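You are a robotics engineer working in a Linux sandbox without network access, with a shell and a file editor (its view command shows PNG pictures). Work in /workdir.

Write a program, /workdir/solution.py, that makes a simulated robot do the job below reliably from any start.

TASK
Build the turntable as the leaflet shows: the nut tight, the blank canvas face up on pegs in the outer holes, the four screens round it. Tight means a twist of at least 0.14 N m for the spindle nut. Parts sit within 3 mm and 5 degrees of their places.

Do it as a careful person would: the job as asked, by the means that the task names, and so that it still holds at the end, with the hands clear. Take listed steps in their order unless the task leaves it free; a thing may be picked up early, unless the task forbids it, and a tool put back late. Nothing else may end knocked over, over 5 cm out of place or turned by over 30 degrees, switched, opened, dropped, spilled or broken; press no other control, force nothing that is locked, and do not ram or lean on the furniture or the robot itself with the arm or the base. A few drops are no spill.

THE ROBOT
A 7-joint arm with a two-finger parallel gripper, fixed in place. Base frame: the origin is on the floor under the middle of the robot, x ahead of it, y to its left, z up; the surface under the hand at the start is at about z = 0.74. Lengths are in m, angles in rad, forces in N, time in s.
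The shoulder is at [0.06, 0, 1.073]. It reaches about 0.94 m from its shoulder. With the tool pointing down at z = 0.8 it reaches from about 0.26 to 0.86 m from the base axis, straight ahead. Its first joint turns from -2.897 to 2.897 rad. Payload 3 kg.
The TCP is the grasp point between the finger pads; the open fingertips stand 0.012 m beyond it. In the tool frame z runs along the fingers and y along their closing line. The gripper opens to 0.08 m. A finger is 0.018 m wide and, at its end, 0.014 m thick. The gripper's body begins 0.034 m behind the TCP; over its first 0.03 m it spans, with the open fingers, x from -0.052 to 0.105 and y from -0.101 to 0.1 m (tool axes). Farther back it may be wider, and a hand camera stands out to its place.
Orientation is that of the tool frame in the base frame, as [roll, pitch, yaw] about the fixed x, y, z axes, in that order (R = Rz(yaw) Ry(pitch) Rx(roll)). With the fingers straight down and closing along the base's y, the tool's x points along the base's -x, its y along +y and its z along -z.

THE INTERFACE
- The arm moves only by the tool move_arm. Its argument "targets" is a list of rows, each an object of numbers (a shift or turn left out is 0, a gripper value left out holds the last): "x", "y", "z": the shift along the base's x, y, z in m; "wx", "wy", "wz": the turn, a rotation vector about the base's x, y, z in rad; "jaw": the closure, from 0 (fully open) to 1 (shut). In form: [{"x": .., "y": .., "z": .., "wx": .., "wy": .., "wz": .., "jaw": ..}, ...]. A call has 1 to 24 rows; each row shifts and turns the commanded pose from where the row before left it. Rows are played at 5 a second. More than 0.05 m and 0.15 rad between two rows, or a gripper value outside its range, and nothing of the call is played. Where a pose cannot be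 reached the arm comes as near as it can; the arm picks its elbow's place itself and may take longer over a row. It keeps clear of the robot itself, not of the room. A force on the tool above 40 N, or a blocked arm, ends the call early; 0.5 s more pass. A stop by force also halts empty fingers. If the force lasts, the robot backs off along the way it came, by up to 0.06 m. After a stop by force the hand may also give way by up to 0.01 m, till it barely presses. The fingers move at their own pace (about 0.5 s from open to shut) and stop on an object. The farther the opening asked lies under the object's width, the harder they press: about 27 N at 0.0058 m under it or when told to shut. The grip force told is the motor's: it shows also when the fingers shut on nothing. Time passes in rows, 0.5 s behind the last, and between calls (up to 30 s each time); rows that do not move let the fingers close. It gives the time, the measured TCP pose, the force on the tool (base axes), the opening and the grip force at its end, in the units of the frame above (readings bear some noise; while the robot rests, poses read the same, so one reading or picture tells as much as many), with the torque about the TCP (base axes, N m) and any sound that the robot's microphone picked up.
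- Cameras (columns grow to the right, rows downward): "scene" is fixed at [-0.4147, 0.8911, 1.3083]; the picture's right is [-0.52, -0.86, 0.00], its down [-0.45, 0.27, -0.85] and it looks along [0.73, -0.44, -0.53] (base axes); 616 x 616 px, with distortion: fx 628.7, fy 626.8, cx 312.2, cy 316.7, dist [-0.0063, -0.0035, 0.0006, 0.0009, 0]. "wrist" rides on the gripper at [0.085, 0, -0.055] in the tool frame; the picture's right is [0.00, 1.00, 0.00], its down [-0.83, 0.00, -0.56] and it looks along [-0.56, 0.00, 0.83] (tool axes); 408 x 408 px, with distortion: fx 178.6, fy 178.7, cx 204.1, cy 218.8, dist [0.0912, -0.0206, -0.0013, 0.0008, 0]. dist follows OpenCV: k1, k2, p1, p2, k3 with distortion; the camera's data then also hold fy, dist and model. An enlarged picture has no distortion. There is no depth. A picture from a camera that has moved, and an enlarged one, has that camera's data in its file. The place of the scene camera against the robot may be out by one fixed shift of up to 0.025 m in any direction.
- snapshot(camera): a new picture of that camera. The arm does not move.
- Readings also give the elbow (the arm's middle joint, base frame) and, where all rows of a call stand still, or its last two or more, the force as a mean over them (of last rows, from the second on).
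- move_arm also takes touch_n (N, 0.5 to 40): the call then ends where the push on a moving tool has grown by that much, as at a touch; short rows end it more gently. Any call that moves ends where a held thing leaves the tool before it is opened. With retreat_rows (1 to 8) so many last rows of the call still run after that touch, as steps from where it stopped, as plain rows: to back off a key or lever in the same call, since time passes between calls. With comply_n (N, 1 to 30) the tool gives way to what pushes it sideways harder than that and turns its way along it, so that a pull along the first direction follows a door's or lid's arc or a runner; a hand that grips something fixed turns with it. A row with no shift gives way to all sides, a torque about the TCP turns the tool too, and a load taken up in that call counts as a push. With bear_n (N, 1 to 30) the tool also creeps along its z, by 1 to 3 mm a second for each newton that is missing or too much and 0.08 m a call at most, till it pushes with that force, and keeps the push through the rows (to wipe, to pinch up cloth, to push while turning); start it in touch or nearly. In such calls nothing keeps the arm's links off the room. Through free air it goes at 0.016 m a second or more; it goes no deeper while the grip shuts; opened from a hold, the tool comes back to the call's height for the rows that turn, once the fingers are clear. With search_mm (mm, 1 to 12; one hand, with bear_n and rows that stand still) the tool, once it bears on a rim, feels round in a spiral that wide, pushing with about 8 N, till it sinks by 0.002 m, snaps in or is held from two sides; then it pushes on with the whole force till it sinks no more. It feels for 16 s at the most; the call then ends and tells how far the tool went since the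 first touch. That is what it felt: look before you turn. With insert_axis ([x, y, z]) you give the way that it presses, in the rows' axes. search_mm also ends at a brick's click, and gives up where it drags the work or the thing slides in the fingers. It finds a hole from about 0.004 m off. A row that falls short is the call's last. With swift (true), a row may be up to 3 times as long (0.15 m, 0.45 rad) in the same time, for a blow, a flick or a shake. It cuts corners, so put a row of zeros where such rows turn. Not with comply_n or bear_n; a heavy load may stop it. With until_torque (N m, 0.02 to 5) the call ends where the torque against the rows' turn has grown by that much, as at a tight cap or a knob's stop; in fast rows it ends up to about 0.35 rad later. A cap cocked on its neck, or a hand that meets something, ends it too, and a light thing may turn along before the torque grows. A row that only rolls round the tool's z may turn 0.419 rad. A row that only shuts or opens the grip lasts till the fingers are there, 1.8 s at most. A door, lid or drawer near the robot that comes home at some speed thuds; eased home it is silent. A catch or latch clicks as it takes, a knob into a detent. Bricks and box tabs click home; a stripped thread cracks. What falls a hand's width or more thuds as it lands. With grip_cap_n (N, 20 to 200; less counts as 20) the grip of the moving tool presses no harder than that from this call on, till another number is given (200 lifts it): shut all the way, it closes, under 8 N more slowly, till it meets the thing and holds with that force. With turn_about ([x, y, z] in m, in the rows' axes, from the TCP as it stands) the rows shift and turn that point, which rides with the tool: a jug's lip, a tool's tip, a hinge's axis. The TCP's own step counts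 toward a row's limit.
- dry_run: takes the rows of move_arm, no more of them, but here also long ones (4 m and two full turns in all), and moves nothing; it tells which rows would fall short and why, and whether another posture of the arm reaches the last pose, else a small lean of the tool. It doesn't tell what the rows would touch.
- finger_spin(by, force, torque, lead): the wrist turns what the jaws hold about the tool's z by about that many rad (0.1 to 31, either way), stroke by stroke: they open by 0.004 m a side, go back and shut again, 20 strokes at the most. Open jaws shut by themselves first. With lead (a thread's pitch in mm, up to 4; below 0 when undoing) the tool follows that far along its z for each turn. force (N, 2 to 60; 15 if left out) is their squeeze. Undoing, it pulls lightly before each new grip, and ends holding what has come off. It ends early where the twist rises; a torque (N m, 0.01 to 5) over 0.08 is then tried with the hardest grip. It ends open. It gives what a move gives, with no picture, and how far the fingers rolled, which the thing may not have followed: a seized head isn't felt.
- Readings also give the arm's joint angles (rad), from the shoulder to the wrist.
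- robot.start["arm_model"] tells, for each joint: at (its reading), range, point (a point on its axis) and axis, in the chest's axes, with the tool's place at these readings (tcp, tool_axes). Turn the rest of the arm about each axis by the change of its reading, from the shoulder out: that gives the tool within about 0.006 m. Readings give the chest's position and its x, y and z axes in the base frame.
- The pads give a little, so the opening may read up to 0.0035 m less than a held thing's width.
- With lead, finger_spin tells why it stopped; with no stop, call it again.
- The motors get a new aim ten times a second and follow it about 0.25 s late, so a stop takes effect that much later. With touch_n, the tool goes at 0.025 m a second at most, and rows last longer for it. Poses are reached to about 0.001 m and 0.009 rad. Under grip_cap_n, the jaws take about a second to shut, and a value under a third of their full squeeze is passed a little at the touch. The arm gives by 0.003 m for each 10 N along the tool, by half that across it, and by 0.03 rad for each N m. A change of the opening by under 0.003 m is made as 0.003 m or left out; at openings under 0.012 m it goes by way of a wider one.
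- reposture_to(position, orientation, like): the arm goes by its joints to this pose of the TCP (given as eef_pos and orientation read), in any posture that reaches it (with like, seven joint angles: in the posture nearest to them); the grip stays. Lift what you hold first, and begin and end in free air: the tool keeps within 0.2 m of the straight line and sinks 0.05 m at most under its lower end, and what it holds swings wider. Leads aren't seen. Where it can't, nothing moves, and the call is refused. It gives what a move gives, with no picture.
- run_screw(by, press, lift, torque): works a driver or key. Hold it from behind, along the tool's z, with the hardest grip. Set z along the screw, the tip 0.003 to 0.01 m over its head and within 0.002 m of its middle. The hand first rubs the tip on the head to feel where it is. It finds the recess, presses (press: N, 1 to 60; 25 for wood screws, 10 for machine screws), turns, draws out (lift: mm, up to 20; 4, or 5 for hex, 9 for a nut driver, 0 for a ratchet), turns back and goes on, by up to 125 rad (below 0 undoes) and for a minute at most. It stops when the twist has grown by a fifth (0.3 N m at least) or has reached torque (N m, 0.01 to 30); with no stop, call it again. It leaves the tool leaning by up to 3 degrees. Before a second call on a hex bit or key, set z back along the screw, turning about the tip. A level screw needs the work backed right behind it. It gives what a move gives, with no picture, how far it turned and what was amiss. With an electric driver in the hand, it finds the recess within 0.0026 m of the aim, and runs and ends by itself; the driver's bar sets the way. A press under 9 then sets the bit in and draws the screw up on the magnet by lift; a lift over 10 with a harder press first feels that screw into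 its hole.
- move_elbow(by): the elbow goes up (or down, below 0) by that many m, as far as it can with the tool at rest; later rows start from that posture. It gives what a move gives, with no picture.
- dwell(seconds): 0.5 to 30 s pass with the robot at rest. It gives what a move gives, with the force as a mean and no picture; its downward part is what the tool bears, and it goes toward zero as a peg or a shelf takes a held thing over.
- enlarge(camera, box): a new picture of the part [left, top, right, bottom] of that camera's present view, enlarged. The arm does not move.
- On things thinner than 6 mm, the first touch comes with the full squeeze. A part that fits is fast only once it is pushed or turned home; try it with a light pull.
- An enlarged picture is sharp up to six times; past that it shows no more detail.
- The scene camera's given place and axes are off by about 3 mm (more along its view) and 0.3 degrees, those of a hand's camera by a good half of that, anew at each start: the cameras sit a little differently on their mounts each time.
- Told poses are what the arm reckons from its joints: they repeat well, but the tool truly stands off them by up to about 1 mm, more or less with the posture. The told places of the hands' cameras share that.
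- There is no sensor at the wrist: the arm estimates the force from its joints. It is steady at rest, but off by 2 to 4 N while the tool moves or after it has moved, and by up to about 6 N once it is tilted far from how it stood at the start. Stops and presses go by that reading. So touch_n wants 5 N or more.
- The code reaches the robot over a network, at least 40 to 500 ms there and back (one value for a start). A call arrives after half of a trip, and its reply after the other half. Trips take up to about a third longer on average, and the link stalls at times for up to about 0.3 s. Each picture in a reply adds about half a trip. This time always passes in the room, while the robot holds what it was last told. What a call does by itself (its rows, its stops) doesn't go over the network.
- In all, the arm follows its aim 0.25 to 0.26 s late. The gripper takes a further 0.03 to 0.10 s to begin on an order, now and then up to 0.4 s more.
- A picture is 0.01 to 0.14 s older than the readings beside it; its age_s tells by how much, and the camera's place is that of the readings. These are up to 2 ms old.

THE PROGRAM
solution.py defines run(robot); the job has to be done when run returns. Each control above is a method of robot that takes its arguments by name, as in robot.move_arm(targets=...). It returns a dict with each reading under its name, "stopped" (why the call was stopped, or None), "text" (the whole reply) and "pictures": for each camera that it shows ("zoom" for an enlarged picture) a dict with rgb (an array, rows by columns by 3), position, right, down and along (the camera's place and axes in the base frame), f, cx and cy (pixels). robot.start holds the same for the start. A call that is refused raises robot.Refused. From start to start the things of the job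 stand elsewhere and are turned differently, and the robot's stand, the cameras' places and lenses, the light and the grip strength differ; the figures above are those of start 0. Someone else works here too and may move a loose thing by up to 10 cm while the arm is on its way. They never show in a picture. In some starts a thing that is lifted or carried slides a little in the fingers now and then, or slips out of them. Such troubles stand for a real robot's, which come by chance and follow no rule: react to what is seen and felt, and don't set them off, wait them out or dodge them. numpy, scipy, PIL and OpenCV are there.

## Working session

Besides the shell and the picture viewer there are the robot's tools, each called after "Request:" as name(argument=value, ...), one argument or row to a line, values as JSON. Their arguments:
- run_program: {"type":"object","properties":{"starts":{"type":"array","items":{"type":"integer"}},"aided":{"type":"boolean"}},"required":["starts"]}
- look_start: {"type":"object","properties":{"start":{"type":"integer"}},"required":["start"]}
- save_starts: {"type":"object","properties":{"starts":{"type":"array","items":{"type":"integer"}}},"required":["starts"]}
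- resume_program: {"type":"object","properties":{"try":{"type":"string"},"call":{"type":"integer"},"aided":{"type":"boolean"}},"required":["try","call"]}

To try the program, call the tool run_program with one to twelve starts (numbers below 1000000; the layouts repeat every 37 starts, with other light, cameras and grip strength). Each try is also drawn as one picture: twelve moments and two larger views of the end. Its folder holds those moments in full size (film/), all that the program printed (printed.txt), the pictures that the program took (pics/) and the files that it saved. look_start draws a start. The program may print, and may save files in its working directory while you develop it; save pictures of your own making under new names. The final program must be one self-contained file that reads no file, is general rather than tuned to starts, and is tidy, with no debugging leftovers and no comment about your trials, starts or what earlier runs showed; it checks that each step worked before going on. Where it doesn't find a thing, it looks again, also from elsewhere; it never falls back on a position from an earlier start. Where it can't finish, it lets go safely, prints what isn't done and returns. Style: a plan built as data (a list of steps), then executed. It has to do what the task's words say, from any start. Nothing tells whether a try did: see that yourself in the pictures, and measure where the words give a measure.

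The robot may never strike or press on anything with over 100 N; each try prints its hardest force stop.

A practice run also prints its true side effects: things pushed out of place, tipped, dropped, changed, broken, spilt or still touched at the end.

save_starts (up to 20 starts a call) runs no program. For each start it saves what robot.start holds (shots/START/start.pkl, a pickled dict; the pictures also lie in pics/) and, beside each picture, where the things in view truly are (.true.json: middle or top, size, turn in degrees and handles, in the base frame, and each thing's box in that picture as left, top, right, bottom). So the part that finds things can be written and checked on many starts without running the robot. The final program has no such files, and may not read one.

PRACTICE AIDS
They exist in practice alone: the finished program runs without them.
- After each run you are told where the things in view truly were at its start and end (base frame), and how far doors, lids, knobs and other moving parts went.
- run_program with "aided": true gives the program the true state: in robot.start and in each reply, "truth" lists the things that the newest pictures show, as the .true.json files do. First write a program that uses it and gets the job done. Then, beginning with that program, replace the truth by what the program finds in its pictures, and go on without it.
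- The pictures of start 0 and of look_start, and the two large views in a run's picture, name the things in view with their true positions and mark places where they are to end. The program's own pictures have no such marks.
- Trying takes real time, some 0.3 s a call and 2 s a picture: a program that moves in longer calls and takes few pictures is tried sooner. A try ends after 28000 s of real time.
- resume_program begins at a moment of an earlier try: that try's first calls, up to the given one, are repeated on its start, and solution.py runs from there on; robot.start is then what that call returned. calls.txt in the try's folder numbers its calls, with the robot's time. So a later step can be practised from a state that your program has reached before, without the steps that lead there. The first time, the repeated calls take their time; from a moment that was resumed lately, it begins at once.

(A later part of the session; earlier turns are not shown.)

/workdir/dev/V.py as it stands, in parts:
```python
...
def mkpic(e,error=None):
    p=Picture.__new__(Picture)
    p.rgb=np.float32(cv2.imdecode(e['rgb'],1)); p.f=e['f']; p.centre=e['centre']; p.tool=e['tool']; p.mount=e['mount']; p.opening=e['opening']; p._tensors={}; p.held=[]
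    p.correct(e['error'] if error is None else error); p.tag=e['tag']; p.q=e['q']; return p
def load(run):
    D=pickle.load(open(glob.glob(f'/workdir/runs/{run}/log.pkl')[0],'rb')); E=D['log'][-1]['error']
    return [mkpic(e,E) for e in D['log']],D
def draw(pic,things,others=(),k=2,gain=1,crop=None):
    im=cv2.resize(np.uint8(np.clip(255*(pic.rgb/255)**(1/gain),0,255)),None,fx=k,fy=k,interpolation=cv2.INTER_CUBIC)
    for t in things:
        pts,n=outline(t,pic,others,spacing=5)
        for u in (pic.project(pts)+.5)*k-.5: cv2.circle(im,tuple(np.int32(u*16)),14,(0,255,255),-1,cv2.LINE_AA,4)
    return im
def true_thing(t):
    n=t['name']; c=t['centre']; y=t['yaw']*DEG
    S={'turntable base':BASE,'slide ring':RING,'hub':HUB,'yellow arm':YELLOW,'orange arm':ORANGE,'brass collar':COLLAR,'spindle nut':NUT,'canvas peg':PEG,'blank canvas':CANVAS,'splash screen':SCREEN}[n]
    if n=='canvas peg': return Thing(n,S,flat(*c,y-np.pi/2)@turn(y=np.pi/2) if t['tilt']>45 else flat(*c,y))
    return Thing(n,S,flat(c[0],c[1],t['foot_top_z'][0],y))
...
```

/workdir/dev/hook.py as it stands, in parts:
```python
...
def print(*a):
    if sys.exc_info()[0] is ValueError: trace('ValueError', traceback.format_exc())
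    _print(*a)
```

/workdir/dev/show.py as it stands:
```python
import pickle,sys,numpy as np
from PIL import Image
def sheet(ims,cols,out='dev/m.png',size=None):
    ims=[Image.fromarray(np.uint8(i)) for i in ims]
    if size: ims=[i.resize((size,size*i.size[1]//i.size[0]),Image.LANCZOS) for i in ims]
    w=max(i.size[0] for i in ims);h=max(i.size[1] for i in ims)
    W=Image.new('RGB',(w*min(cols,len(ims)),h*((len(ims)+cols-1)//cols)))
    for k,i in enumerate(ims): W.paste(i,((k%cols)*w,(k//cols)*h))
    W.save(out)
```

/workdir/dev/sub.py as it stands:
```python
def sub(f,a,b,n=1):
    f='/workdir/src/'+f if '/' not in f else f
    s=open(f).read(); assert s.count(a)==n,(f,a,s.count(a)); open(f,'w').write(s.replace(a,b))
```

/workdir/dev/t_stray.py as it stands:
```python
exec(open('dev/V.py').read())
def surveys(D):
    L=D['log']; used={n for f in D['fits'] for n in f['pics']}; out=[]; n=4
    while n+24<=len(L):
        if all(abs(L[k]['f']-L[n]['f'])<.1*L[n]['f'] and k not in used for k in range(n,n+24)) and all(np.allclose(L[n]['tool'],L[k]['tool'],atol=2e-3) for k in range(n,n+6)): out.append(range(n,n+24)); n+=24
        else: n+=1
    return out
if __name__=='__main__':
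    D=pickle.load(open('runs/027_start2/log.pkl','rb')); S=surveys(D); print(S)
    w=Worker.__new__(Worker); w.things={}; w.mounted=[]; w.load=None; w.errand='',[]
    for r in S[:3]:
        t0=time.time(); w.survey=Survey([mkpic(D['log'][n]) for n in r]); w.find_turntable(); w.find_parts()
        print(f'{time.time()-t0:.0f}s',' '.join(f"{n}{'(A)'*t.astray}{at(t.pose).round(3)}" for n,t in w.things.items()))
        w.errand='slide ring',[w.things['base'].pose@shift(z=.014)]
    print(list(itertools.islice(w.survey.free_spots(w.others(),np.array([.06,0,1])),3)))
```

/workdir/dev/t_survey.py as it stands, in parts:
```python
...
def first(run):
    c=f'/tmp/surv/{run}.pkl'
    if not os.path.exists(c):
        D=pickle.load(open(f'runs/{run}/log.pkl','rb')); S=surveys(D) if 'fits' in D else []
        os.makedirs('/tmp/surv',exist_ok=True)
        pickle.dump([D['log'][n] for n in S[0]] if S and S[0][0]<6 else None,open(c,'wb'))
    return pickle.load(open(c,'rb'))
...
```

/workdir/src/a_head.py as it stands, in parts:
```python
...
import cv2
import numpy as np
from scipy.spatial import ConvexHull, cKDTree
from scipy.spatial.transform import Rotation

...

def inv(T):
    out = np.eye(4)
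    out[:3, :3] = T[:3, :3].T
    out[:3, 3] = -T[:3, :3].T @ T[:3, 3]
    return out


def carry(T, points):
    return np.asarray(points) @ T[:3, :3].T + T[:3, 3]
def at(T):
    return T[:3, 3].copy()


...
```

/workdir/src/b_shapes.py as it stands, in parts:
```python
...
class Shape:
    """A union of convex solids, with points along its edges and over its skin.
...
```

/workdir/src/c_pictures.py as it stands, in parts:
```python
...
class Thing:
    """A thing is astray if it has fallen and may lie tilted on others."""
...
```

```bash
cd /workdir; cat > /tmp/t102.py <<'E'
exec(open('dev/V.py').read())
D=pickle.load(open('runs/036_start102/log.pkl','rb'))
for n in (360,361,362,364,366,370,371,376,377,412,418,453,459):
    e=D['log'][n]
    print(n,e['tag'],[ {k:v for k,v in t.items() if k not in('box',)} for t in e['truth'] if 'canvas' in t['name'] and 'peg' not in t['name']], at(e['tool']))
ims=[]
for n in (370,371,376):
    p=mkpic(D['log'][n]); T=[true_thing(t) for t in D['log'][n]['truth']]
    ims.append(draw(p,T,T,gain=1.0))
sheet(ims,3,size=600)
E
OMP_NUM_THREADS=1 python /tmp/t102.py; sed -n 266,287p runs/036_start102/trace.txt | cut -c1-200
```

```text
360 travel [{'name': 'blank canvas', 'centre': [0.179, 0.667, 0.798], 'size': [0.15, 0.15, 0.017], 'yaw': -45.0, 'tilt': 0, 'foot_top_z': [0.79, 0.807]}] [0.163  0.5782 0.903 ]
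361 travel [{'name': 'blank canvas', 'centre': [0.179, 0.667, 0.798], 'size': [0.15, 0.15, 0.017], 'yaw': -45.0, 'tilt': 0, 'foot_top_z': [0.79, 0.807]}] [0.1637 0.5794 0.8472]
362 travel [{'name': 'blank canvas', 'centre': [0.33, 0.475, 0.901], 'size': [0.15, 0.15, 0.017], 'yaw': -132.0, 'tilt': 21, 'foot_top_z': [0.855, 0.946]}] [0.2559 0.4789 0.9284]
364 travel [{'name': 'blank canvas', 'centre': [0.331, 0.473, 0.87], 'size': [0.15, 0.15, 0.017], 'yaw': -129.0, 'tilt': 21, 'foot_top_z': [0.824, 0.916]}] [0.2574 0.4725 0.8985]
366 travel [{'name': 'blank canvas', 'centre': [0.326, 0.474, 0.822], 'size': [0.15, 0.15, 0.017], 'yaw': -130.0, 'tilt': 0, 'foot_top_z': [0.814, 0.831]}] [0.3233 0.4729 0.93  ]
370 travel [{'name': 'blank canvas', 'centre': [0.326, 0.474, 0.822], 'size': [0.15, 0.15, 0.017], 'yaw': -130.0, 'tilt': 0, 'foot_top_z': [0.814, 0.831]}] [0.3233 0.4729 0.9298]
371 travel [{'name': 'blank canvas', 'centre': [0.326, 0.474, 0.822], 'size': [0.15, 0.15, 0.017], 'yaw': -130.0, 'tilt': 0, 'foot_top_z': [0.814, 0.831]}] [0.3233 0.4729 0.9298]
376 travel [{'name': 'blank canvas', 'centre': [0.323, 0.469, 0.822], 'size': [0.15, 0.15, 0.017], 'yaw': -130.0, 'tilt': 0, 'foot_top_z': [0.814, 0.831]}] [0.3241 0.4734 0.9301]
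377 travel [{'name': 'blank canvas', 'centre': [0.323, 0.469, 0.822], 'size': [0.15, 0.15, 0.017], 'yaw': -130.0, 'tilt': 0, 'foot_top_z': [0.814, 0.831]}] [0.3241 0.4734 0.9301]
412 travel [{'name': 'blank canvas', 'centre': [0.323, 0.469, 0.822], 'size': [0.15, 0.15, 0.017], 'yaw': -130.0, 'tilt': 0, 'foot_top_z': [0.814, 0.831]}] [0.3228 0.4725 0.9298]
418 travel [{'name': 'blank canvas', 'centre': [0.322, 0.478, 0.822], 'size': [0.15, 0.15, 0.017], 'yaw': -130.0, 'tilt': 0, 'foot_top_z': [0.814, 0.831]}] [0.3242 0.4729 0.9301]
453 travel [{'name': 'blank canvas', 'centre': [0.322, 0.478, 0.822], 'size': [0.15, 0.15, 0.017], 'yaw': -130.0, 'tilt': 0, 'foot_top_z': [0.814, 0.831]}] [0.323  0.4716 0.9299]
459 travel [{'name': 'blank canvas', 'centre': [0.322, 0.478, 0.822], 'size': [0.15, 0.15, 0.017], 'yaw': -130.0, 'tilt': 0, 'foot_top_z': [0.814, 0.831]}] [0.3238 0.4724 0.9298]
1101.1 c827 see_load canvas p362 sh 0.77 d [-4.   0.1 -5.3] [-0.   3.4  0.1] at [0.3266 0.4751 0.8925] | true-est [ 0.4 -0.3  0.6] tilt 21
1101.1 c828 follow p363 by 0.0 off base 0.8 err -0.3
1101.1 c828 aim yellow arm p363 sh 0.71 d [-1.   1.   0.1] [-0.  -0.   0.1] at [0.3219 0.4728 0.7801] | true-est [ 0.1  0.2 -0.1] tilt 0
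1101.1 c828 aim yellow arm p363 sh 0.71 d [-1.1  1.1  0.1] [-0.  -0.   0.1] at [0.3218 0.4728 0.7801] | true-est [ 0.2  0.2 -0.1] tilt 0
1103.5 c830 see_load canvas p364 sh 0.75 d [-0. -0.  0.] [-0. -0. -0.] at [0.3279 0.4731 0.8619] | true-est [ 0.  -0.4  0.1] tilt 21
1103.5 c831 aim yellow arm p365 sh 0.65 d [-1.   0.3  0.5] [-0.   0.  -0.2] at [0.321  0.4722 0.7805] | true-est [ 1.   0.8 -0.5] tilt 0
1108.1 c834 lower left 0.3
1120.2 c844 measure_base base p369 sh 0.80 d [-0.1 -0.1  0.2] [-0.  0. -0.] at [0.3233 0.4728 0.7402] | true-est [-0.3  1.2  3.3] tilt 0
1120.2 c844 measure_base base p369 sh 0.80 d [-0.1 -0.1  0.2] [-0.  0. -0.] at [0.3233 0.4728 0.7402] | true-est [-0.3  1.2  3.3] tilt 0
1120.2 c844 measure_base base p369 sh 0.80 d [0.  0.  0.2] [-0.  0.  0.] at [0.3233 0.4728 0.7402] | true-est [-0.3  1.2  3.3] tilt 0
1123.2 c847 follow p370 by 1.0 off base 1.8 err -0.2
1123.2 c848 sits canvas p371 sh 0.79 d [-0.1 -2.6  6.1] [-0.3 -0.2 89.8] at [0.3233 0.4702 0.8201] | true-est [ 2.8  3.8 -6.6] tilt 0
1133.2 c854 nudge F [-0.1, 0.4, -0.2]
1145.0 c861 nudge F [0.7, 0.8, 0.7]
1156.7 c868 nudge F [-0.8, 1.5, 0.7]
1171.1 c878 nudge F [-0.3, -1.3, -0.9]
1173.2 c884 measure_base base p375 sh 0.80 d [ 0.9 -0.1 -0. ] [-0. -0. -0.] at [0.324  0.4733 0.74  ] | true-est [-1.   0.7  3.5] tilt 0
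1173.2 c884 measure_base base p375 sh 0.80 d [ 0.9 -0.1 -0. ] [-0. -0. -0.] at [0.324  0.4733 0.74  ] | true-est [-1.   0.7  3.5] tilt 0
1173.2 c884 measure_base base p375 sh 0.80 d [ 0.  0. -0.] [-0. -0.  0.] at [0.324  0.4733 0.74  ] | true-est [-1.   0.7  3.5] tilt 0
1176.5 c887 follow p376 by 3.0 off base 4.8 err -3.2
1176.5 c888 sits canvas p377 sh 0.85 d [ 3.5 -6.9  6.6] [-0.   0.  86.9] at [0.3275 0.4665 0.8206] | true-est [-4.5  2.5 -7.1] tilt 0
1196.9 c923 follow p387 by -3.0 off base 1.8 err -0.2
```

View /workdir/dev/m.png

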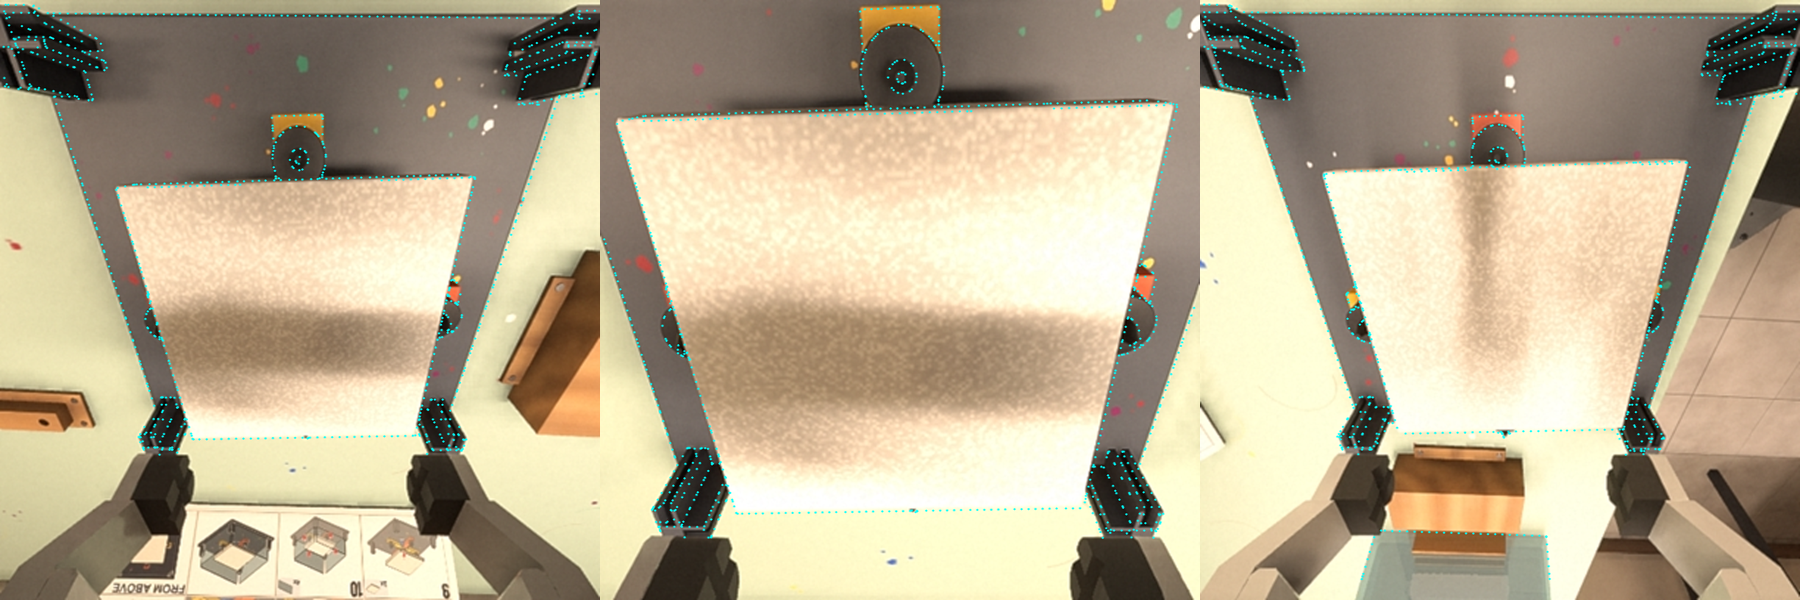

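```bash
cd /workdir; cat > /tmp/t102.py <<'E'
exec(open('dev/V.py').read())
for r in sys.argv[1:]:
  D=pickle.load(open(f'runs/{r}/log.pkl','rb'))
  w={}
  for f in D['fits']:
    e=np.abs(f['pose'][:3,:3].T@f['pose'][:3,:3]-np.eye(3)).max(); w[f['name']]=max(w.get(f['name'],0),e)
  print(r,{k:f'{v:.0e}' for k,v in w.items() if v>1e-9})
E
OMP_NUM_THREADS=1 python /tmp/t102.py 036_start102 036_start106 036_start100 036_start101 036_start103 036_start45 034_start94 034_start90
```

```text
036_start102 {'base': '4e-01', 'peg 3': '1e-02', 'spindle': '1e-08', 'orange arm': '5e-05', 'nut': '3e-08', 'collar': '1e-09', 'yellow arm': '3e-02', 'peg 1': '2e-04', 'peg 2': '2e-03', 'peg 4': '2e-05', 'canvas': '9e-01'}
036_start106 {'base': '5e-05', 'yellow arm': '6e-04', 'orange arm': '7e-05', 'peg 2': '3e-06', 'peg 4': '2e-04', 'nut': '2e-09', 'peg 3': '3e-05', 'peg 1': '3e-07', 'canvas': '2e-03'}
036_start100 {'base': '3e-07', 'yellow arm': '1e-06', 'orange arm': '1e-07', 'peg 2': '6e-09', 'peg 4': '5e-07', 'peg 3': '6e-08', 'canvas': '6e-06', 'screen 1': '8e-07', 'screen 2': '8e-07', 'screen 3': '8e-07', 'screen 4': '1e-06'}
036_start101 {'base': '1e-05', 'orange arm': '1e-05', 'peg 2': '6e-07', 'peg 3': '5e-06', 'yellow arm': '2e-08', 'peg 4': '6e-09', 'peg 1': '7e-08', 'canvas': '8e-05', 'screen 1': '3e-05', 'screen 2': '3e-05', 'screen 3': '3e-05', 'screen 4': '4e-05'}
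036_start103 {'base': '9e-06', 'yellow arm': '6e-08', 'orange arm': '4e-05', 'peg 2': '2e-06', 'peg 3': '2e-05', 'peg 1': '2e-07', 'peg 4': '2e-08', 'canvas': '2e-04', 'screen 1': '3e-05', 'screen 2': '3e-05', 'screen 3': '3e-05', 'screen 4': '3e-05'}
036_start45 {'base': '4e-07', 'peg 2': '3e-08', 'peg 3': '3e-07', 'yellow arm': '5e-06', 'peg 4': '2e-06', 'orange arm': '6e-08', 'peg 1': '2e-09', 'canvas': '2e-05', 'screen 1': '1e-06', 'screen 2': '1e-06', 'screen 3': '1e-06', 'screen 4': '1e-06'}
034_start94 {'base': '2e-06', 'yellow arm': '4e-08', 'peg 1': '1e-09', 'peg 3': '1e-06', 'peg 4': '1e-08', 'peg 2': '1e-07', 'orange arm': '3e-06', 'canvas': '2e-05', 'screen 1': '5e-06', 'screen 2': '5e-06', 'screen 3': '5e-06', 'screen 4': '6e-06'}
034_start90 {'base': '3e-05', 'orange arm': '5e-06', 'yellow arm': '4e-05', 'peg 1': '2e-08', 'peg 2': '2e-07', 'peg 4': '2e-05', 'peg 3': '2e-06', 'canvas': '3e-04', 'rack': '1e-09', 'screen 1': '1e-04', 'screen 2': '1e-04', 'screen 3': '1e-04', 'screen 4': '1e-04'}
```

```bash
cd /workdir; cp -r src /tmp/src_bak5; PYTHONPATH=dev python - <<'E'
from sub import sub
sub('a_head.py','''def inv(T):
    out = np.eye(4)
    out[:3, :3] = T[:3, :3].T
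    out[:3, 3] = -T[:3, :3].T @ T[:3, 3]
    return out


''','')
sub('a_head.py','import numpy as np\n','import numpy as np\nfrom numpy.linalg import inv\n')
E
grep -n "\.T\b" src/*.py | grep ":3, :3" | cut -c1-170; cat src/f_planning.py
```

```text
src/a_head.py:51:    return np.asarray(points) @ T[:3, :3].T + T[:3, 3]
src/c_pictures.py:41:        rays = np.c_[(pixels - self.centre) / self.f, np.ones(len(pixels))] @ self.camera[:3, :3].T
src/c_pictures.py:56:        axes = frame[:3, :3].T
src/d_finding.py:223:                                         lens @ picture.camera[:3, :3].T @ cells, self.SIZE[::-1],
src/e_arm.py:11:        self.points, self.axes = carry(chest, model["point"]), unit(model["axis"] @ chest[:3, :3].T)


# ---------------------------------------------------------------- planning

# Boxes round the hand in the tool's frame, mirrored in y; those of a finger count from its pad.
JAW = np.array([[(-9.5, 9.5), (0, 14.5), (-6, 12)], [(-9.5, 9.5), (7, 20), (-12.5, -7)],
                [(-10.5, 10.5), (10, 27), (-34, -12.5)]]) * MM
BODY = np.array([[(-33, 33), (0, 103), (-128, -33)], [(-53, -32), (0, 20), (-82, -34)],
                 [(32, 60), (0, 14), (-128, -62)], [(60, 117), (0, 22), (-97, -54)],
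                 [(82, 103), (0, 22), (-60, -44)]]) * MM
RISE = np.outer((0, 6, 14, 26, 45, 70), UP) * MM
HOVER = 0.1


@dataclass(eq=False)
class Grip:
    """The tool's pose in a thing's frame, the jaws' openings on it and round it, and its drawback."""
    pose: np.ndarray
    width: float
    opening: float
    cost: float = 0.0


@dataclass(eq=False)
class Stance:
    """One way for the arm to hold a thing at a pose; posture is that above it."""
    cost: float
    pose: np.ndarray
    posture: np.ndarray
    goal: int


def low_grip(lean, x=0.0, clear=2 * MM):
    """The tool's pose with the lowest corner of its pads just clear of a thing's underside."""
    height = clear + 12 * MM * np.cos(lean) + 9.5 * MM * abs(np.sin(lean))
    return pointing_down((x - 3 * MM * np.sin(lean), 0, height), 0, lean)


def peg_grip(lean):
    """Keeps the pads clear of the arm when the peg is seated, and of the table when it lies."""
    c, s = abs(np.cos(lean)), abs(np.sin(lean))
    aside = 12 * s + 9.5 * c - 10 if s > 0.6 else 3 * s
    return pointing_down(np.array([-np.sign(lean) * aside, 0, 12 * c + 9.5 * s - 7.3]) * MM, 0, lean)


def screen_grip(lean, past):
    """Off the middle of the top edge, so far that the camera looks down past the screen's end."""
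    return pointing_down(np.array([101 * np.cos(33 * DEG - lean) - 116 - past, 0, 95]) * MM, 0, lean)


def grips_for(thing):
    leans = np.array([0, 12, -12, 22, -22, 32, -42]) * DEG
    if thing.shape is PEG:
        leans = np.r_[leans, np.array([45, 50, -62, -68, 70, 90, -90]) * DEG]
        poses = [(peg_grip(a), abs(a) * 2) for a in leans]
    elif thing.shape in (YELLOW, ORANGE):
        poses = [(low_grip(a, x * MM), abs(a) * 3 + abs(x + 30) / 60) for a in leans for x in (-42, 42, -66, 66)]
    elif thing.shape is HUB:
        poses = [(turn(z=(45 + off) * DEG) @ low_grip(a, clear=7 * MM), abs(a) * 3 + (off / 22) ** 2)
                 for a in leans for off in (0, -12, 12, -30, 30, 45)]
    elif thing.shape is SCREEN:
        grips = [Grip(screen_grip(a * DEG, past), 3 * MM, 15 * MM, abs(a) / 15 + past / 12)
                 for a in (0, 8, -8, 16, -16) for past in (15, 35, 55)]
        return sorted(grips, key=lambda grip: grip.cost)
    else:
        poses = [(low_grip(a, clear=(3 if thing.shape is NUT else 2) * MM), abs(a) * 3) for a in leans]
    width = np.ptp(thing.shape.corners[:, 1])
    grips = [Grip(pose, width, width + room * MM, cost + extra) for pose, cost in poses for room, extra in ((12, 0), (6, 1.2))]
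    return sorted(grips, key=lambda grip: grip.cost)


def turns_of(thing):
    """The turns about its own axis that leave a thing as it is."""
    period = kind_of(thing.name).period
    return [turn(z=yaw) for yaw in np.arange(0, 2 * np.pi - 0.01, period or 15 * DEG)]


class Room:
    """What the arm has to keep clear of."""

    def __init__(self, chain, things):
        self.chain = chain
        self.cloud = np.concatenate([np.zeros((1, 3)), *[carry(t.pose, t.shape.skin) for t in things]])
        self.tree = cKDTree(self.cloud)

    def hand_gaps(self, tools, width, opening, sweep=RISE):
        """For each pose, the gaps of the hand's boxes to things and to the table, while it sweeps."""
        boxes = np.r_[JAW + np.array([(0, 0), (width / 2, opening / 2), (0, 0)]), BODY]
        corners = np.concatenate([grid(x, (-y[1], y[1]), z) for x, y, z in boxes])
        low, high = np.float32(boxes).transpose(2, 0, 1)[:, :, :, None]
        gaps = []
        for tool in tools:
            lowest = carry(tool, corners)[:, 2].reshape(len(boxes), -1).min(1) - TABLE
            near = self.cloud[self.tree.query_ball_point(carry(tool, (0.02, 0, -0.06)), 0.16)] if lowest.min() > 0 else []
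            local = np.float32(carry(inv(tool), (np.reshape(near, (-1, 1, 3)) - sweep).reshape(-1, 3)))
            local[:, 1] = np.abs(local[:, 1])
            local = local[(local[:, 2] < 0.03) & ((local[:, 2] < -0.015) | (np.abs(local[:, 0]) < 0.03))].T.copy()
            outside = np.maximum(np.maximum(low - local, local - high), 0)
            gap = np.sqrt((outside ** 2).sum(1).min(1, initial=1))
            gaps.append(np.minimum(gap, np.where((lowest > MM) & (np.arange(len(boxes)) == 0), 1, lowest)))
        return np.array(gaps)

    def link_gaps(self, postures):
        """For each posture, the gap that wrist and forearm leave."""
        tools, points, _ = self.chain.forward(postures)
        line = np.stack([*[tools[:, :3, 3] - back * tools[:, :3, 2] for back in (0.14, 0.22)], points[:, 5], points[:, 3]], 1)
        balls = np.concatenate([line[:, :-1] + s * np.diff(line, axis=1) for s in np.arange(0, 1, 0.2)], 1)
        return (np.minimum(self.tree.query(balls)[0], balls[..., 2] - TABLE) - np.tile((50, 60, 65), 5) * MM).min(1)

    def passes(self, postures, opening, load):
        """Whether the arm can go through the postures with its load (points in the tool's frame)."""
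        tools = self.chain.forward(postures)[0]
        points = np.concatenate([carry(tool, load) for tool in tools])
        gaps = (self.tree.query(points)[0], points[:, 2] - TABLE, self.link_gaps(postures),
                self.hand_gaps(tools, 0, opening, RISE[:1]))
        return min(gap.min(initial=1) for gap in gaps) > 18 * MM

    def reach(self, tools, near):
        """What it costs to pass through the poses, and the posture at the first of them."""
        for q in self.chain.postures(tools[-1], near):
            way = self.chain.solve(np.array(tools), [q] * len(tools), relax=False)
            if not np.isnan(way).any() and np.abs(way - q).max() < 0.9 and self.link_gaps(way).min() > 5 * MM:
                return self.chain.strain(way).max() + 0.1 * np.abs(way[0] - near).sum(), way[0]
        return np.inf, None

    def stance(self, goals, turns, grip, near, sweep=RISE, limit=np.inf):
        """The best way to hold a thing at one of the goals, if one costs less than the limit."""
        poses = [goal @ T for goal in goals for T in turns]
        tools = np.array([pose @ grip.pose for pose in poses])
        costs = crowding(self.hand_gaps(tools, grip.width, grip.opening, sweep)) + 30 * tools[:, 2, 1] ** 2
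        best = None
        for k in np.argsort(costs, kind="stable"):
            if costs[k] < limit:
                cost, posture = self.reach([shift(z=HOVER) @ tools[k], tools[k]], near)
                if costs[k] + cost < limit:
                    best, limit = Stance(costs[k] + cost, poses[k], posture, k // len(turns)), costs[k] + cost - 0.25
        return best

    def way_out(self, thing):
        """The slide that frees a thing from under a neighbour before it is lifted."""
        if thing.shape is SCREEN or thing.astray:
            return np.zeros(3)
        skin = carry(thing.pose, thing.shape.skin)
        above = cKDTree(self.cloud[self.cloud[:, 2] > skin[:, 2].min() + 2 * MM])
        slides = [np.zeros(3)] + [carry(turn(z=a * DEG), (far * MM, 0, 0)) for far in (5, 10, 15) for a in range(0, 360, 30)]
        gaps = np.array([above.query(skin + slide + RISE[:, None], distance_upper_bound=6 * MM)[0].min() for slide in slides])
        merit = np.minimum(gaps, 6 * MM) - np.linalg.norm(slides, axis=1) / 4 - (gaps < 3 * MM)
        return slides[merit.argmax() if gaps[0] < 3 * MM <= gaps.max() else 0]

    def transfer(self, thing, goals, near, grips=None):
        """The best grip for taking a thing to one of the goals, with the stances at both ends."""
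        turns, best, limit = turns_of(thing), None, 30.0
        sweep = np.r_[RISE, RISE + self.way_out(thing)]
        sweep = np.unique(sweep, axis=0)
        for grip in grips or grips_for(thing):
            if grip.cost < limit:
                take = self.stance([thing.pose], turns, grip, near, sweep, limit - grip.cost)
                put = take and self.stance(goals, turns, grip, take.posture, RISE, limit - grip.cost - take.cost)
                if put:
                    best, limit = (grip, take, put), grip.cost + take.cost + put.cost - 0.5
        return best


def crowding(gaps):
    """A cost for each row of gaps: 0 where there is room, infinite where the hand does not fit."""
    return np.where(gaps.min(-1) < 1.2 * MM, np.inf, (np.maximum(0, 1 - gaps / (9 * MM)) ** 3 * 6).sum(-1))
```

```bash
cd /workdir; cat runs/036_start106/printed.txt | cut -c1-150; grep "look_over_table" runs/036_start106/trace.txt | cut -c1-330; cat > /tmp/t106b.py <<'E'
exec(open('dev/t_survey.py').read().split("if __name__==")[0])
E=first('036_start106'); P=[mkpic(e) for e in E]
# mosaics of the four views
V=[]
for v in range(4):
    ims=[cv2.resize(np.uint8(p.rgb),(300,300),interpolation=cv2.INTER_AREA) for p in P[6*v:6*v+6]]
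    V.append(np.vstack([np.hstack(ims[k::2]) for k in (0,1)]))
cv2.imwrite('dev/m.png',np.vstack([np.hstack(V[:2]),np.hstack(V[2:])])[...,::-1])
E
OMP_NUM_THREADS=1 python /tmp/t106b.py
```

```text
slide ring on the spindle: the slide ring is not found
slide ring on the spindle: the slide ring is not found
slide ring on the spindle: the base is not found
yellow arm in the hub: the yellow arm has left the fingers
orange arm across it: the collar is not where it was
canvas on the pegs: the canvas is not found
canvas on the pegs: the canvas is not found
canvas on the pegs: a move ended early: stopped in row 2: the force on the tool changed by as much as was asked; the commanded pose now lies on the ro
find the screens: the rack is not found
find the screens: the rack is not found
find the screens: the base is not found
find the screens: the rack is not where it was
find the screens: the rack is not found
Not done: find the screens; screen 1 in its slots; screen 2 in its slots; screen 3 in its slots; screen 4 in its slots; last look
  24.7 c41 look_over_table canvas[0.217 0.562] holder[0.689 0.245] yellow arm[0.546 0.111] orange arm[0.617 0.079] hub[0.513 0.236] nut[0.768 0.119] collar[ 0.595 -0.025] peg 1[0.68  0.341] peg 2[0.711 0.016] peg 3(L)[0.774 0.277] peg 4(L)[0.718 0.286] stand[0.217 0.562]
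  67.3 c73 look_over_table holder[0.689 0.245] stand[0.217 0.562] leaflet[0.591 0.537] yellow arm[0.546 0.111] orange arm[0.617 0.079] hub[0.513 0.236] nut[0.768 0.119] collar[ 0.595 -0.025] peg 1[0.68  0.341] peg 2[0.711 0.016] peg 3(L)[0.774 0.277] peg 4(L)[0.718 0.286]
 108.4 c105 look_over_table holder[0.689 0.245] stand[0.217 0.562] leaflet[0.591 0.537] yellow arm[0.546 0.111] orange arm[0.617 0.079] hub[0.513 0.236] nut[0.768 0.119] collar[ 0.595 -0.025] peg 1[0.68  0.341] peg 2[0.711 0.016] peg 3(L)[0.718 0.286] peg 4(L)[0.774 0.277]
 152.7 c145 look_over_table holder[0.689 0.245] stand[0.217 0.562] leaflet[0.591 0.537] yellow arm[0.546 0.111] orange arm[0.617 0.079] hub[0.513 0.236] nut[0.768 0.119] collar[ 0.595 -0.025] peg 1[0.68  0.341] peg 2[0.711 0.016] peg 3(L)[0.718 0.286] peg 4(L)[0.774 0.277]
 203.2 c186 !! look_over_table the base is not found
 228.1 c220 look_over_table holder[0.689 0.245] stand[0.217 0.562] leaflet[0.591 0.537] yellow arm[0.546 0.111] orange arm[0.617 0.079] hub[0.513 0.236] nut[0.768 0.119] peg 1[0.711 0.016] peg 2[0.68  0.341] peg 3(L)[0.718 0.286] peg 4(L)[0.774 0.277] slide ring[0.448 0.156]
 394.9 c347 look_over_table holder[0.689 0.245] stand[0.217 0.562] leaflet[0.591 0.537] orange arm[0.614 0.08 ] nut[0.768 0.119] collar[0.547 0.111] peg 1[0.68  0.341] peg 2[0.711 0.016] peg 3(L)[0.718 0.286] peg 4(L)[0.774 0.277] yellow arm[0.543 0.113]
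 491.0 c425 look_over_table holder[0.689 0.245] stand[0.217 0.562] leaflet[0.591 0.537] nut[0.768 0.119] collar[ 0.595 -0.026] peg 1[0.68  0.341] peg 2[0.711 0.016] peg 3(L)[0.718 0.286] peg 4(L)[0.774 0.277] orange arm[0.615 0.08 ]
1052.8 c732 look_over_table holder[0.689 0.245] stand[0.217 0.562] leaflet[0.591 0.537]
1099.4 c776 look_over_table holder[0.689 0.245] stand[0.217 0.562] leaflet[0.591 0.537] canvas(A)[0.217 0.562 0.787]
1167.8 c831 look_over_table holder[0.689 0.245] stand[0.212 0.56 ] leaflet[0.591 0.537] canvas[0.223 0.562]
1346.1 c967 look_over_table holder[0.689 0.245] stand[0.206 0.557] leaflet[0.591 0.537]
1391.8 c1011 !! look_over_table the base is not found
1416.0 c1045 look_over_table holder[0.689 0.245] stand[0.206 0.557] leaflet[0.591 0.537] rack[0.212 0.214]
1468.8 c1093 look_over_table holder[0.689 0.245] stand[0.206 0.557] leaflet[0.591 0.537]
```

View /workdir/dev/m.png

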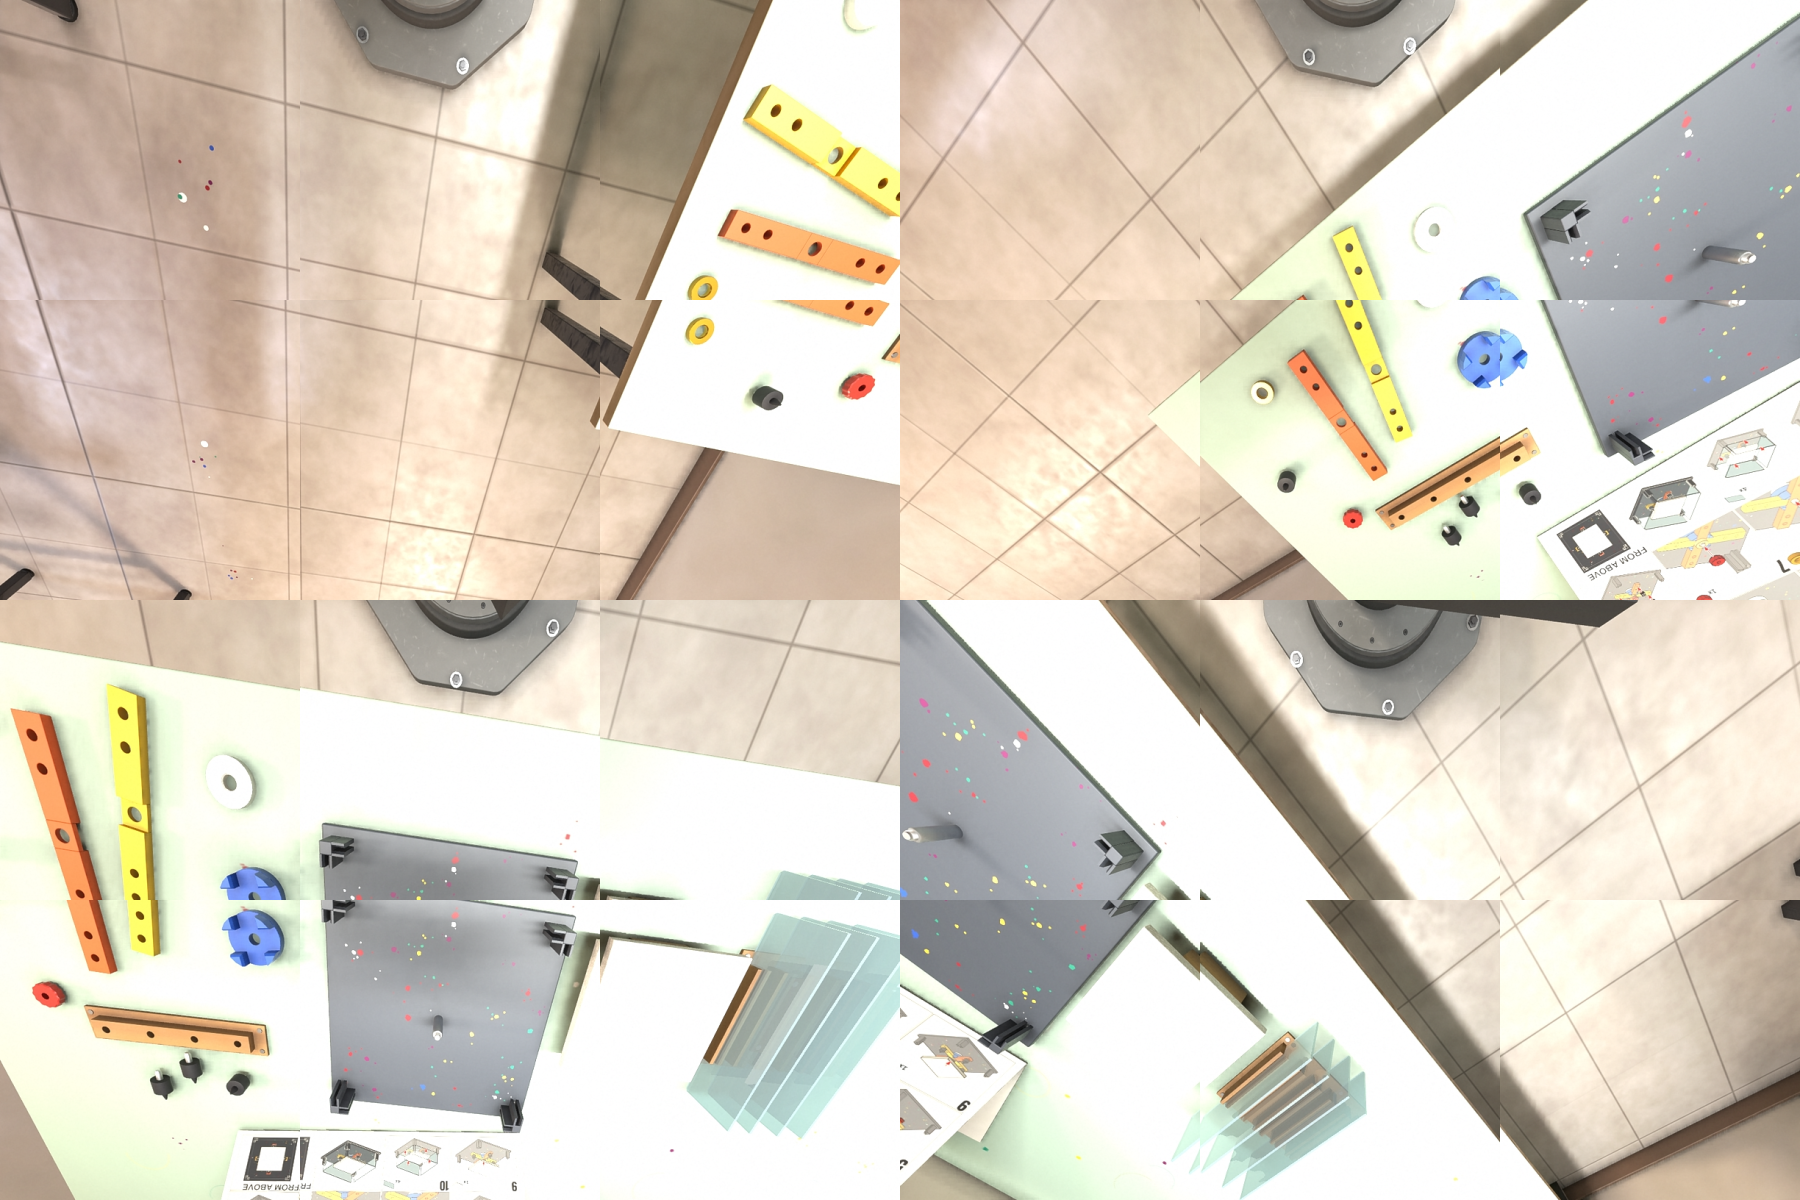

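```bash
cd /workdir; grep -n "canvas\|rack " runs/036_start106/trace.txt | grep -v look_over | cut -c1-200; ls runs/036_start106/pics | head -5; cat > /tmp/t106c.py <<'E'
exec(open('dev/V.py').read())
D=pickle.load(open('runs/036_start106/log.pkl','rb'))
N=sorted({f['pics'][-1] for f in D['fits'] if f['name']=='canvas'}); print(N)
ims=[]
for n in N[:7]:
    p=mkpic(D['log'][n]); F=[f for f in D['fits'] if f['pics'][-1]==n][-1]
    ims.append(draw(p,[Thing('canvas',Shape(*F['solids']),F['pose'])],gain=0.5))
ims.append(cv2.imread(sorted(glob.glob('runs/036_start106/pics/*scene*.png')+glob.glob('runs/036_start106/film/00*'))[-1])[...,::-1])
sheet(ims,4,size=450)
E
OMP_NUM_THREADS=1 python /tmp/t106c.py
```

```text
248:1133.9 c791 sight canvas p380 sh 0.75 d [-0.3  0.9 -1.4] [-1.   1.2 -0. ] at [0.2157 0.5624 0.7855] | true-est [-1.7 -1.6  4. ] tilt 0
249:1133.9 c791 sight canvas p380 sh 0.88 d [-4.8  1.8 -0.1] [-0.5  0.2  0.4] at [0.212  0.5598 0.7869] | true-est [2.1 1.2 2.6] tilt 0
250:1135.7 c793 sight canvas p381 sh 0.92 d [-0.4  0.1  0.9] [ 0.3 -0.  -0. ] at [0.2117 0.5596 0.7878] | true-est [2.4 1.4 1.7] tilt 0
251:1135.7 c793 sight canvas p381 sh 0.92 d [-0.4  0.1  0.9] [ 0.3 -0.  -0. ] at [0.2117 0.5596 0.7878] | true-est [2.4 1.4 1.7] tilt 0
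252:1135.7 c793 sight canvas p381 sh 0.89 d [-0.   0.3  0. ] [ 0.1  0.  -0. ] at [0.2114 0.5598 0.7878] | true-est [2.6 1.2 1.7] tilt 0
254:1140.7 c795 !! take_canvas a move ended early: stopped in row 2: the force on the tool changed by as much as was asked; the commanded pose now lies on the row's line, as far along as the tool got
261:1199.0 c845 sight canvas p411 sh 0.66 d [-0.5  1.2 -1.3] [-0.   0.   0.2] at [0.2217 0.5624 0.7887] | true-est [-0.7 -1.4  0.8] tilt 0
262:1199.0 c845 sight canvas p411 sh 0.80 d [-5.4  1.3 -1.4] [-0.  -0.   0.3] at [0.2179 0.5593 0.7886] | true-est [3.1 1.7 0.9] tilt 0
263:1200.9 c847 sight canvas p412 sh 0.87 d [-0.2  0.1 -1.8] [ 0.  0. -0.] at [0.2177 0.5593 0.7882] | true-est [3.3 1.7 1.3] tilt 0
264:1200.9 c847 sight canvas p412 sh 0.88 d [-0.2  0.1 -1.8] [ 0.  0. -0.] at [0.2177 0.5593 0.7882] | true-est [3.3 1.7 1.3] tilt 0
265:1200.9 c847 sight canvas p412 sh 0.81 d [ 0.2  0.2 -2. ] [0. 0. 0.] at [0.2178 0.5596 0.788 ] | true-est [3.2 1.4 1.5] tilt 0
266:1214.2 c852 take_canvas w 0.012 F 32.0
267:1219.2 c856 see_load canvas p413 sh 0.75 d [-2.   0.1  0.4] [-0.   1.2  0. ] at [0.4186 0.4298 0.8917] | true-est [ 0.3 -1.8  1.3] tilt 21
271:1223.1 c860 see_load canvas p415 sh 0.72 d [-0.  0. -0.] [ 0.  0. -0.] at [0.4166 0.433  0.8623] | true-est [ 0.4 -1.9  0.8] tilt 21
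278:1248.6 c881 sits canvas p422 sh 0.68 d [ 4.2 -0.2 -0.7] [ 0.1 -0.4 90.8] at [0.4175 0.4311 0.8133] | true-est [-0.5 -1.1  0.2] tilt 0
287:1317.4 c929 sits canvas p428 sh 0.79 d [ 1.6 -0.9 -0.9] [ 0.  -0.1 90.3] at [0.4157 0.4306 0.8131] | true-est [-0.7 -0.6  0.4] tilt 0
302:1443.5 c1058 find_screens rack p512 sh 0.26 d [-1.2 -0.6 -0. ] [ 0.  -0.  -0.2] at [0.2226 0.2258 0.746 ] | true-est [133.4 148.2   5.5] tilt 0
000_scene.json
000_scene.png
000_wrist.json
000_wrist.png
001_wrist.json
[380, 381, 411, 412, 413, 415, 422, 428]
```

View /workdir/dev/m.png

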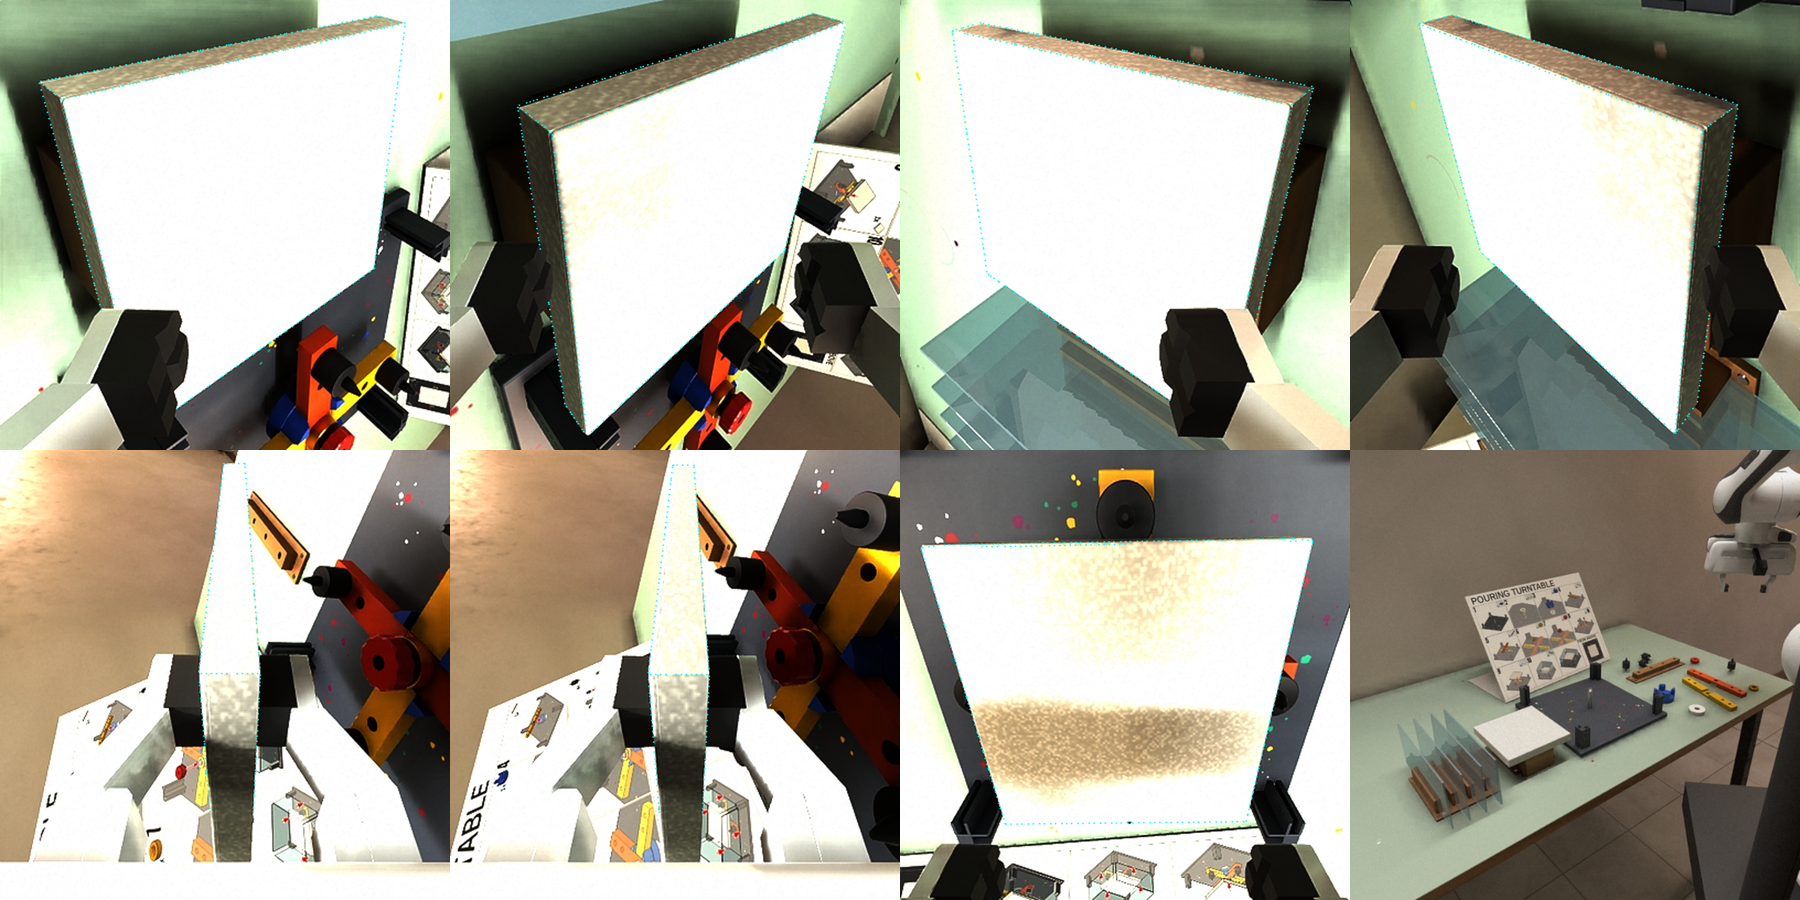

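```bash
cd /workdir; cat > dev/expo.py <<'E'
import cv2,glob,sys,numpy as np,re
R={}
for f in glob.glob('runs/*/pics/000_wrist.png')+glob.glob('shots/*/pics/000_wrist.png'):
    s=int(re.search(r'(\d+)/pics',f).group(1))
    if s in R: continue
    o=[]
    for g in (f,f.replace('wrist','scene')):
        im=cv2.blur(cv2.imread(g),(3,3)); o+=[(im.min(2)>=250).mean(),(im.max(2)>=252).mean(),im.mean()]
    R[s]=o
print(len(R))
for s in sorted(R,key=lambda s:-R[s][1])[:int(sys.argv[1])]: print(s,np.round(R[s],2))
print('dark',[(s,round(R[s][2])) for s in sorted(R,key=lambda s:R[s][2])[:10]])
print('bright',[(s,round(R[s][2])) for s in sorted(R,key=lambda s:-R[s][2])[:14]])
E
python dev/expo.py 12
```

```text
82
10 [1.1000e-01 2.1000e-01 1.7901e+02 0.0000e+00 0.0000e+00 1.3483e+02]
106 [1.0000e-02 1.1000e-01 1.6641e+02 0.0000e+00 0.0000e+00 1.0613e+02]
94 [0.0000e+00 1.0000e-01 1.4435e+02 1.0000e-02 1.3000e-01 1.5328e+02]
88 [3.0000e-02 9.0000e-02 1.4378e+02 0.0000e+00 1.0000e-02 1.2586e+02]
9 [2.0000e-02 8.0000e-02 1.6797e+02 0.0000e+00 0.0000e+00 1.3059e+02]
15 [0.0000e+00 5.0000e-02 1.5124e+02 0.0000e+00 0.0000e+00 1.1455e+02]
21 [0.0000e+00 5.0000e-02 1.2772e+02 0.0000e+00 0.0000e+00 1.1967e+02]
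35 [0.0000e+00 4.0000e-02 1.2539e+02 0.0000e+00 0.0000e+00 1.0117e+02]
31 [0.0000e+00 4.0000e-02 1.5456e+02 0.0000e+00 0.0000e+00 1.1342e+02]
107 [0.0000e+00 3.0000e-02 1.3741e+02 1.0000e-02 1.0000e-02 1.1888e+02]
78 [1.0000e-02 3.0000e-02 1.4770e+02 2.0000e-02 7.0000e-02 1.4151e+02]
3 [0.0000e+00 3.0000e-02 1.3848e+02 0.0000e+00 0.0000e+00 1.1641e+02]
dark [(64, 96), (98, 100), (1, 101), (71, 101), (79, 102), (18, 102), (95, 102), (75, 104), (7, 104), (72, 105)]
bright [(10, 179), (9, 168), (106, 166), (31, 155), (15, 151), (78, 148), (94, 144), (88, 144), (63, 139), (102, 139), (3, 138), (89, 138), (107, 137), (100, 137)]
```

Request:
save_starts(
  starts=[200,201,202,203,204,205,206,207,208,209,210,211,212,213,214,215,216,217,218,219],
)

```text
shots/200: start.pkl, pics/000_scene.true.json, pics/000_wrist.true.json
shots/201: start.pkl, pics/000_scene.true.json, pics/000_wrist.true.json
shots/202: start.pkl, pics/000_scene.true.json, pics/000_wrist.true.json
shots/203: start.pkl, pics/000_scene.true.json, pics/000_wrist.true.json
shots/204: start.pkl, pics/000_scene.true.json, pics/000_wrist.true.json
shots/205: start.pkl, pics/000_scene.true.json, pics/000_wrist.true.json
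shots/206: start.pkl, pics/000_scene.true.json, pics/000_wrist.true.json
shots/207: start.pkl, pics/000_scene.true.json, pics/000_wrist.true.json
shots/208: start.pkl, pics/000_scene.true.json, pics/000_wrist.true.json
shots/209: start.pkl, pics/000_scene.true.json, pics/000_wrist.true.json
shots/210: start.pkl, pics/000_scene.true.json, pics/000_wrist.true.json
shots/211: start.pkl, pics/000_scene.true.json, pics/000_wrist.true.json
shots/212: start.pkl, pics/000_scene.true.json, pics/000_wrist.true.json
shots/213: start.pkl, pics/000_scene.true.json, pics/000_wrist.true.json
shots/214: start.pkl, pics/000_scene.true.json, pics/000_wrist.true.json
shots/215: start.pkl, pics/000_scene.true.json, pics/000_wrist.true.json
shots/216: start.pkl, pics/000_scene.true.json, pics/000_wrist.true.json
shots/217: start.pkl, pics/000_scene.true.json, pics/000_wrist.true.json
shots/218: start.pkl, pics/000_scene.true.json, pics/000_wrist.true.json
shots/219: start.pkl, pics/000_scene.true.json, pics/000_wrist.true.json
```

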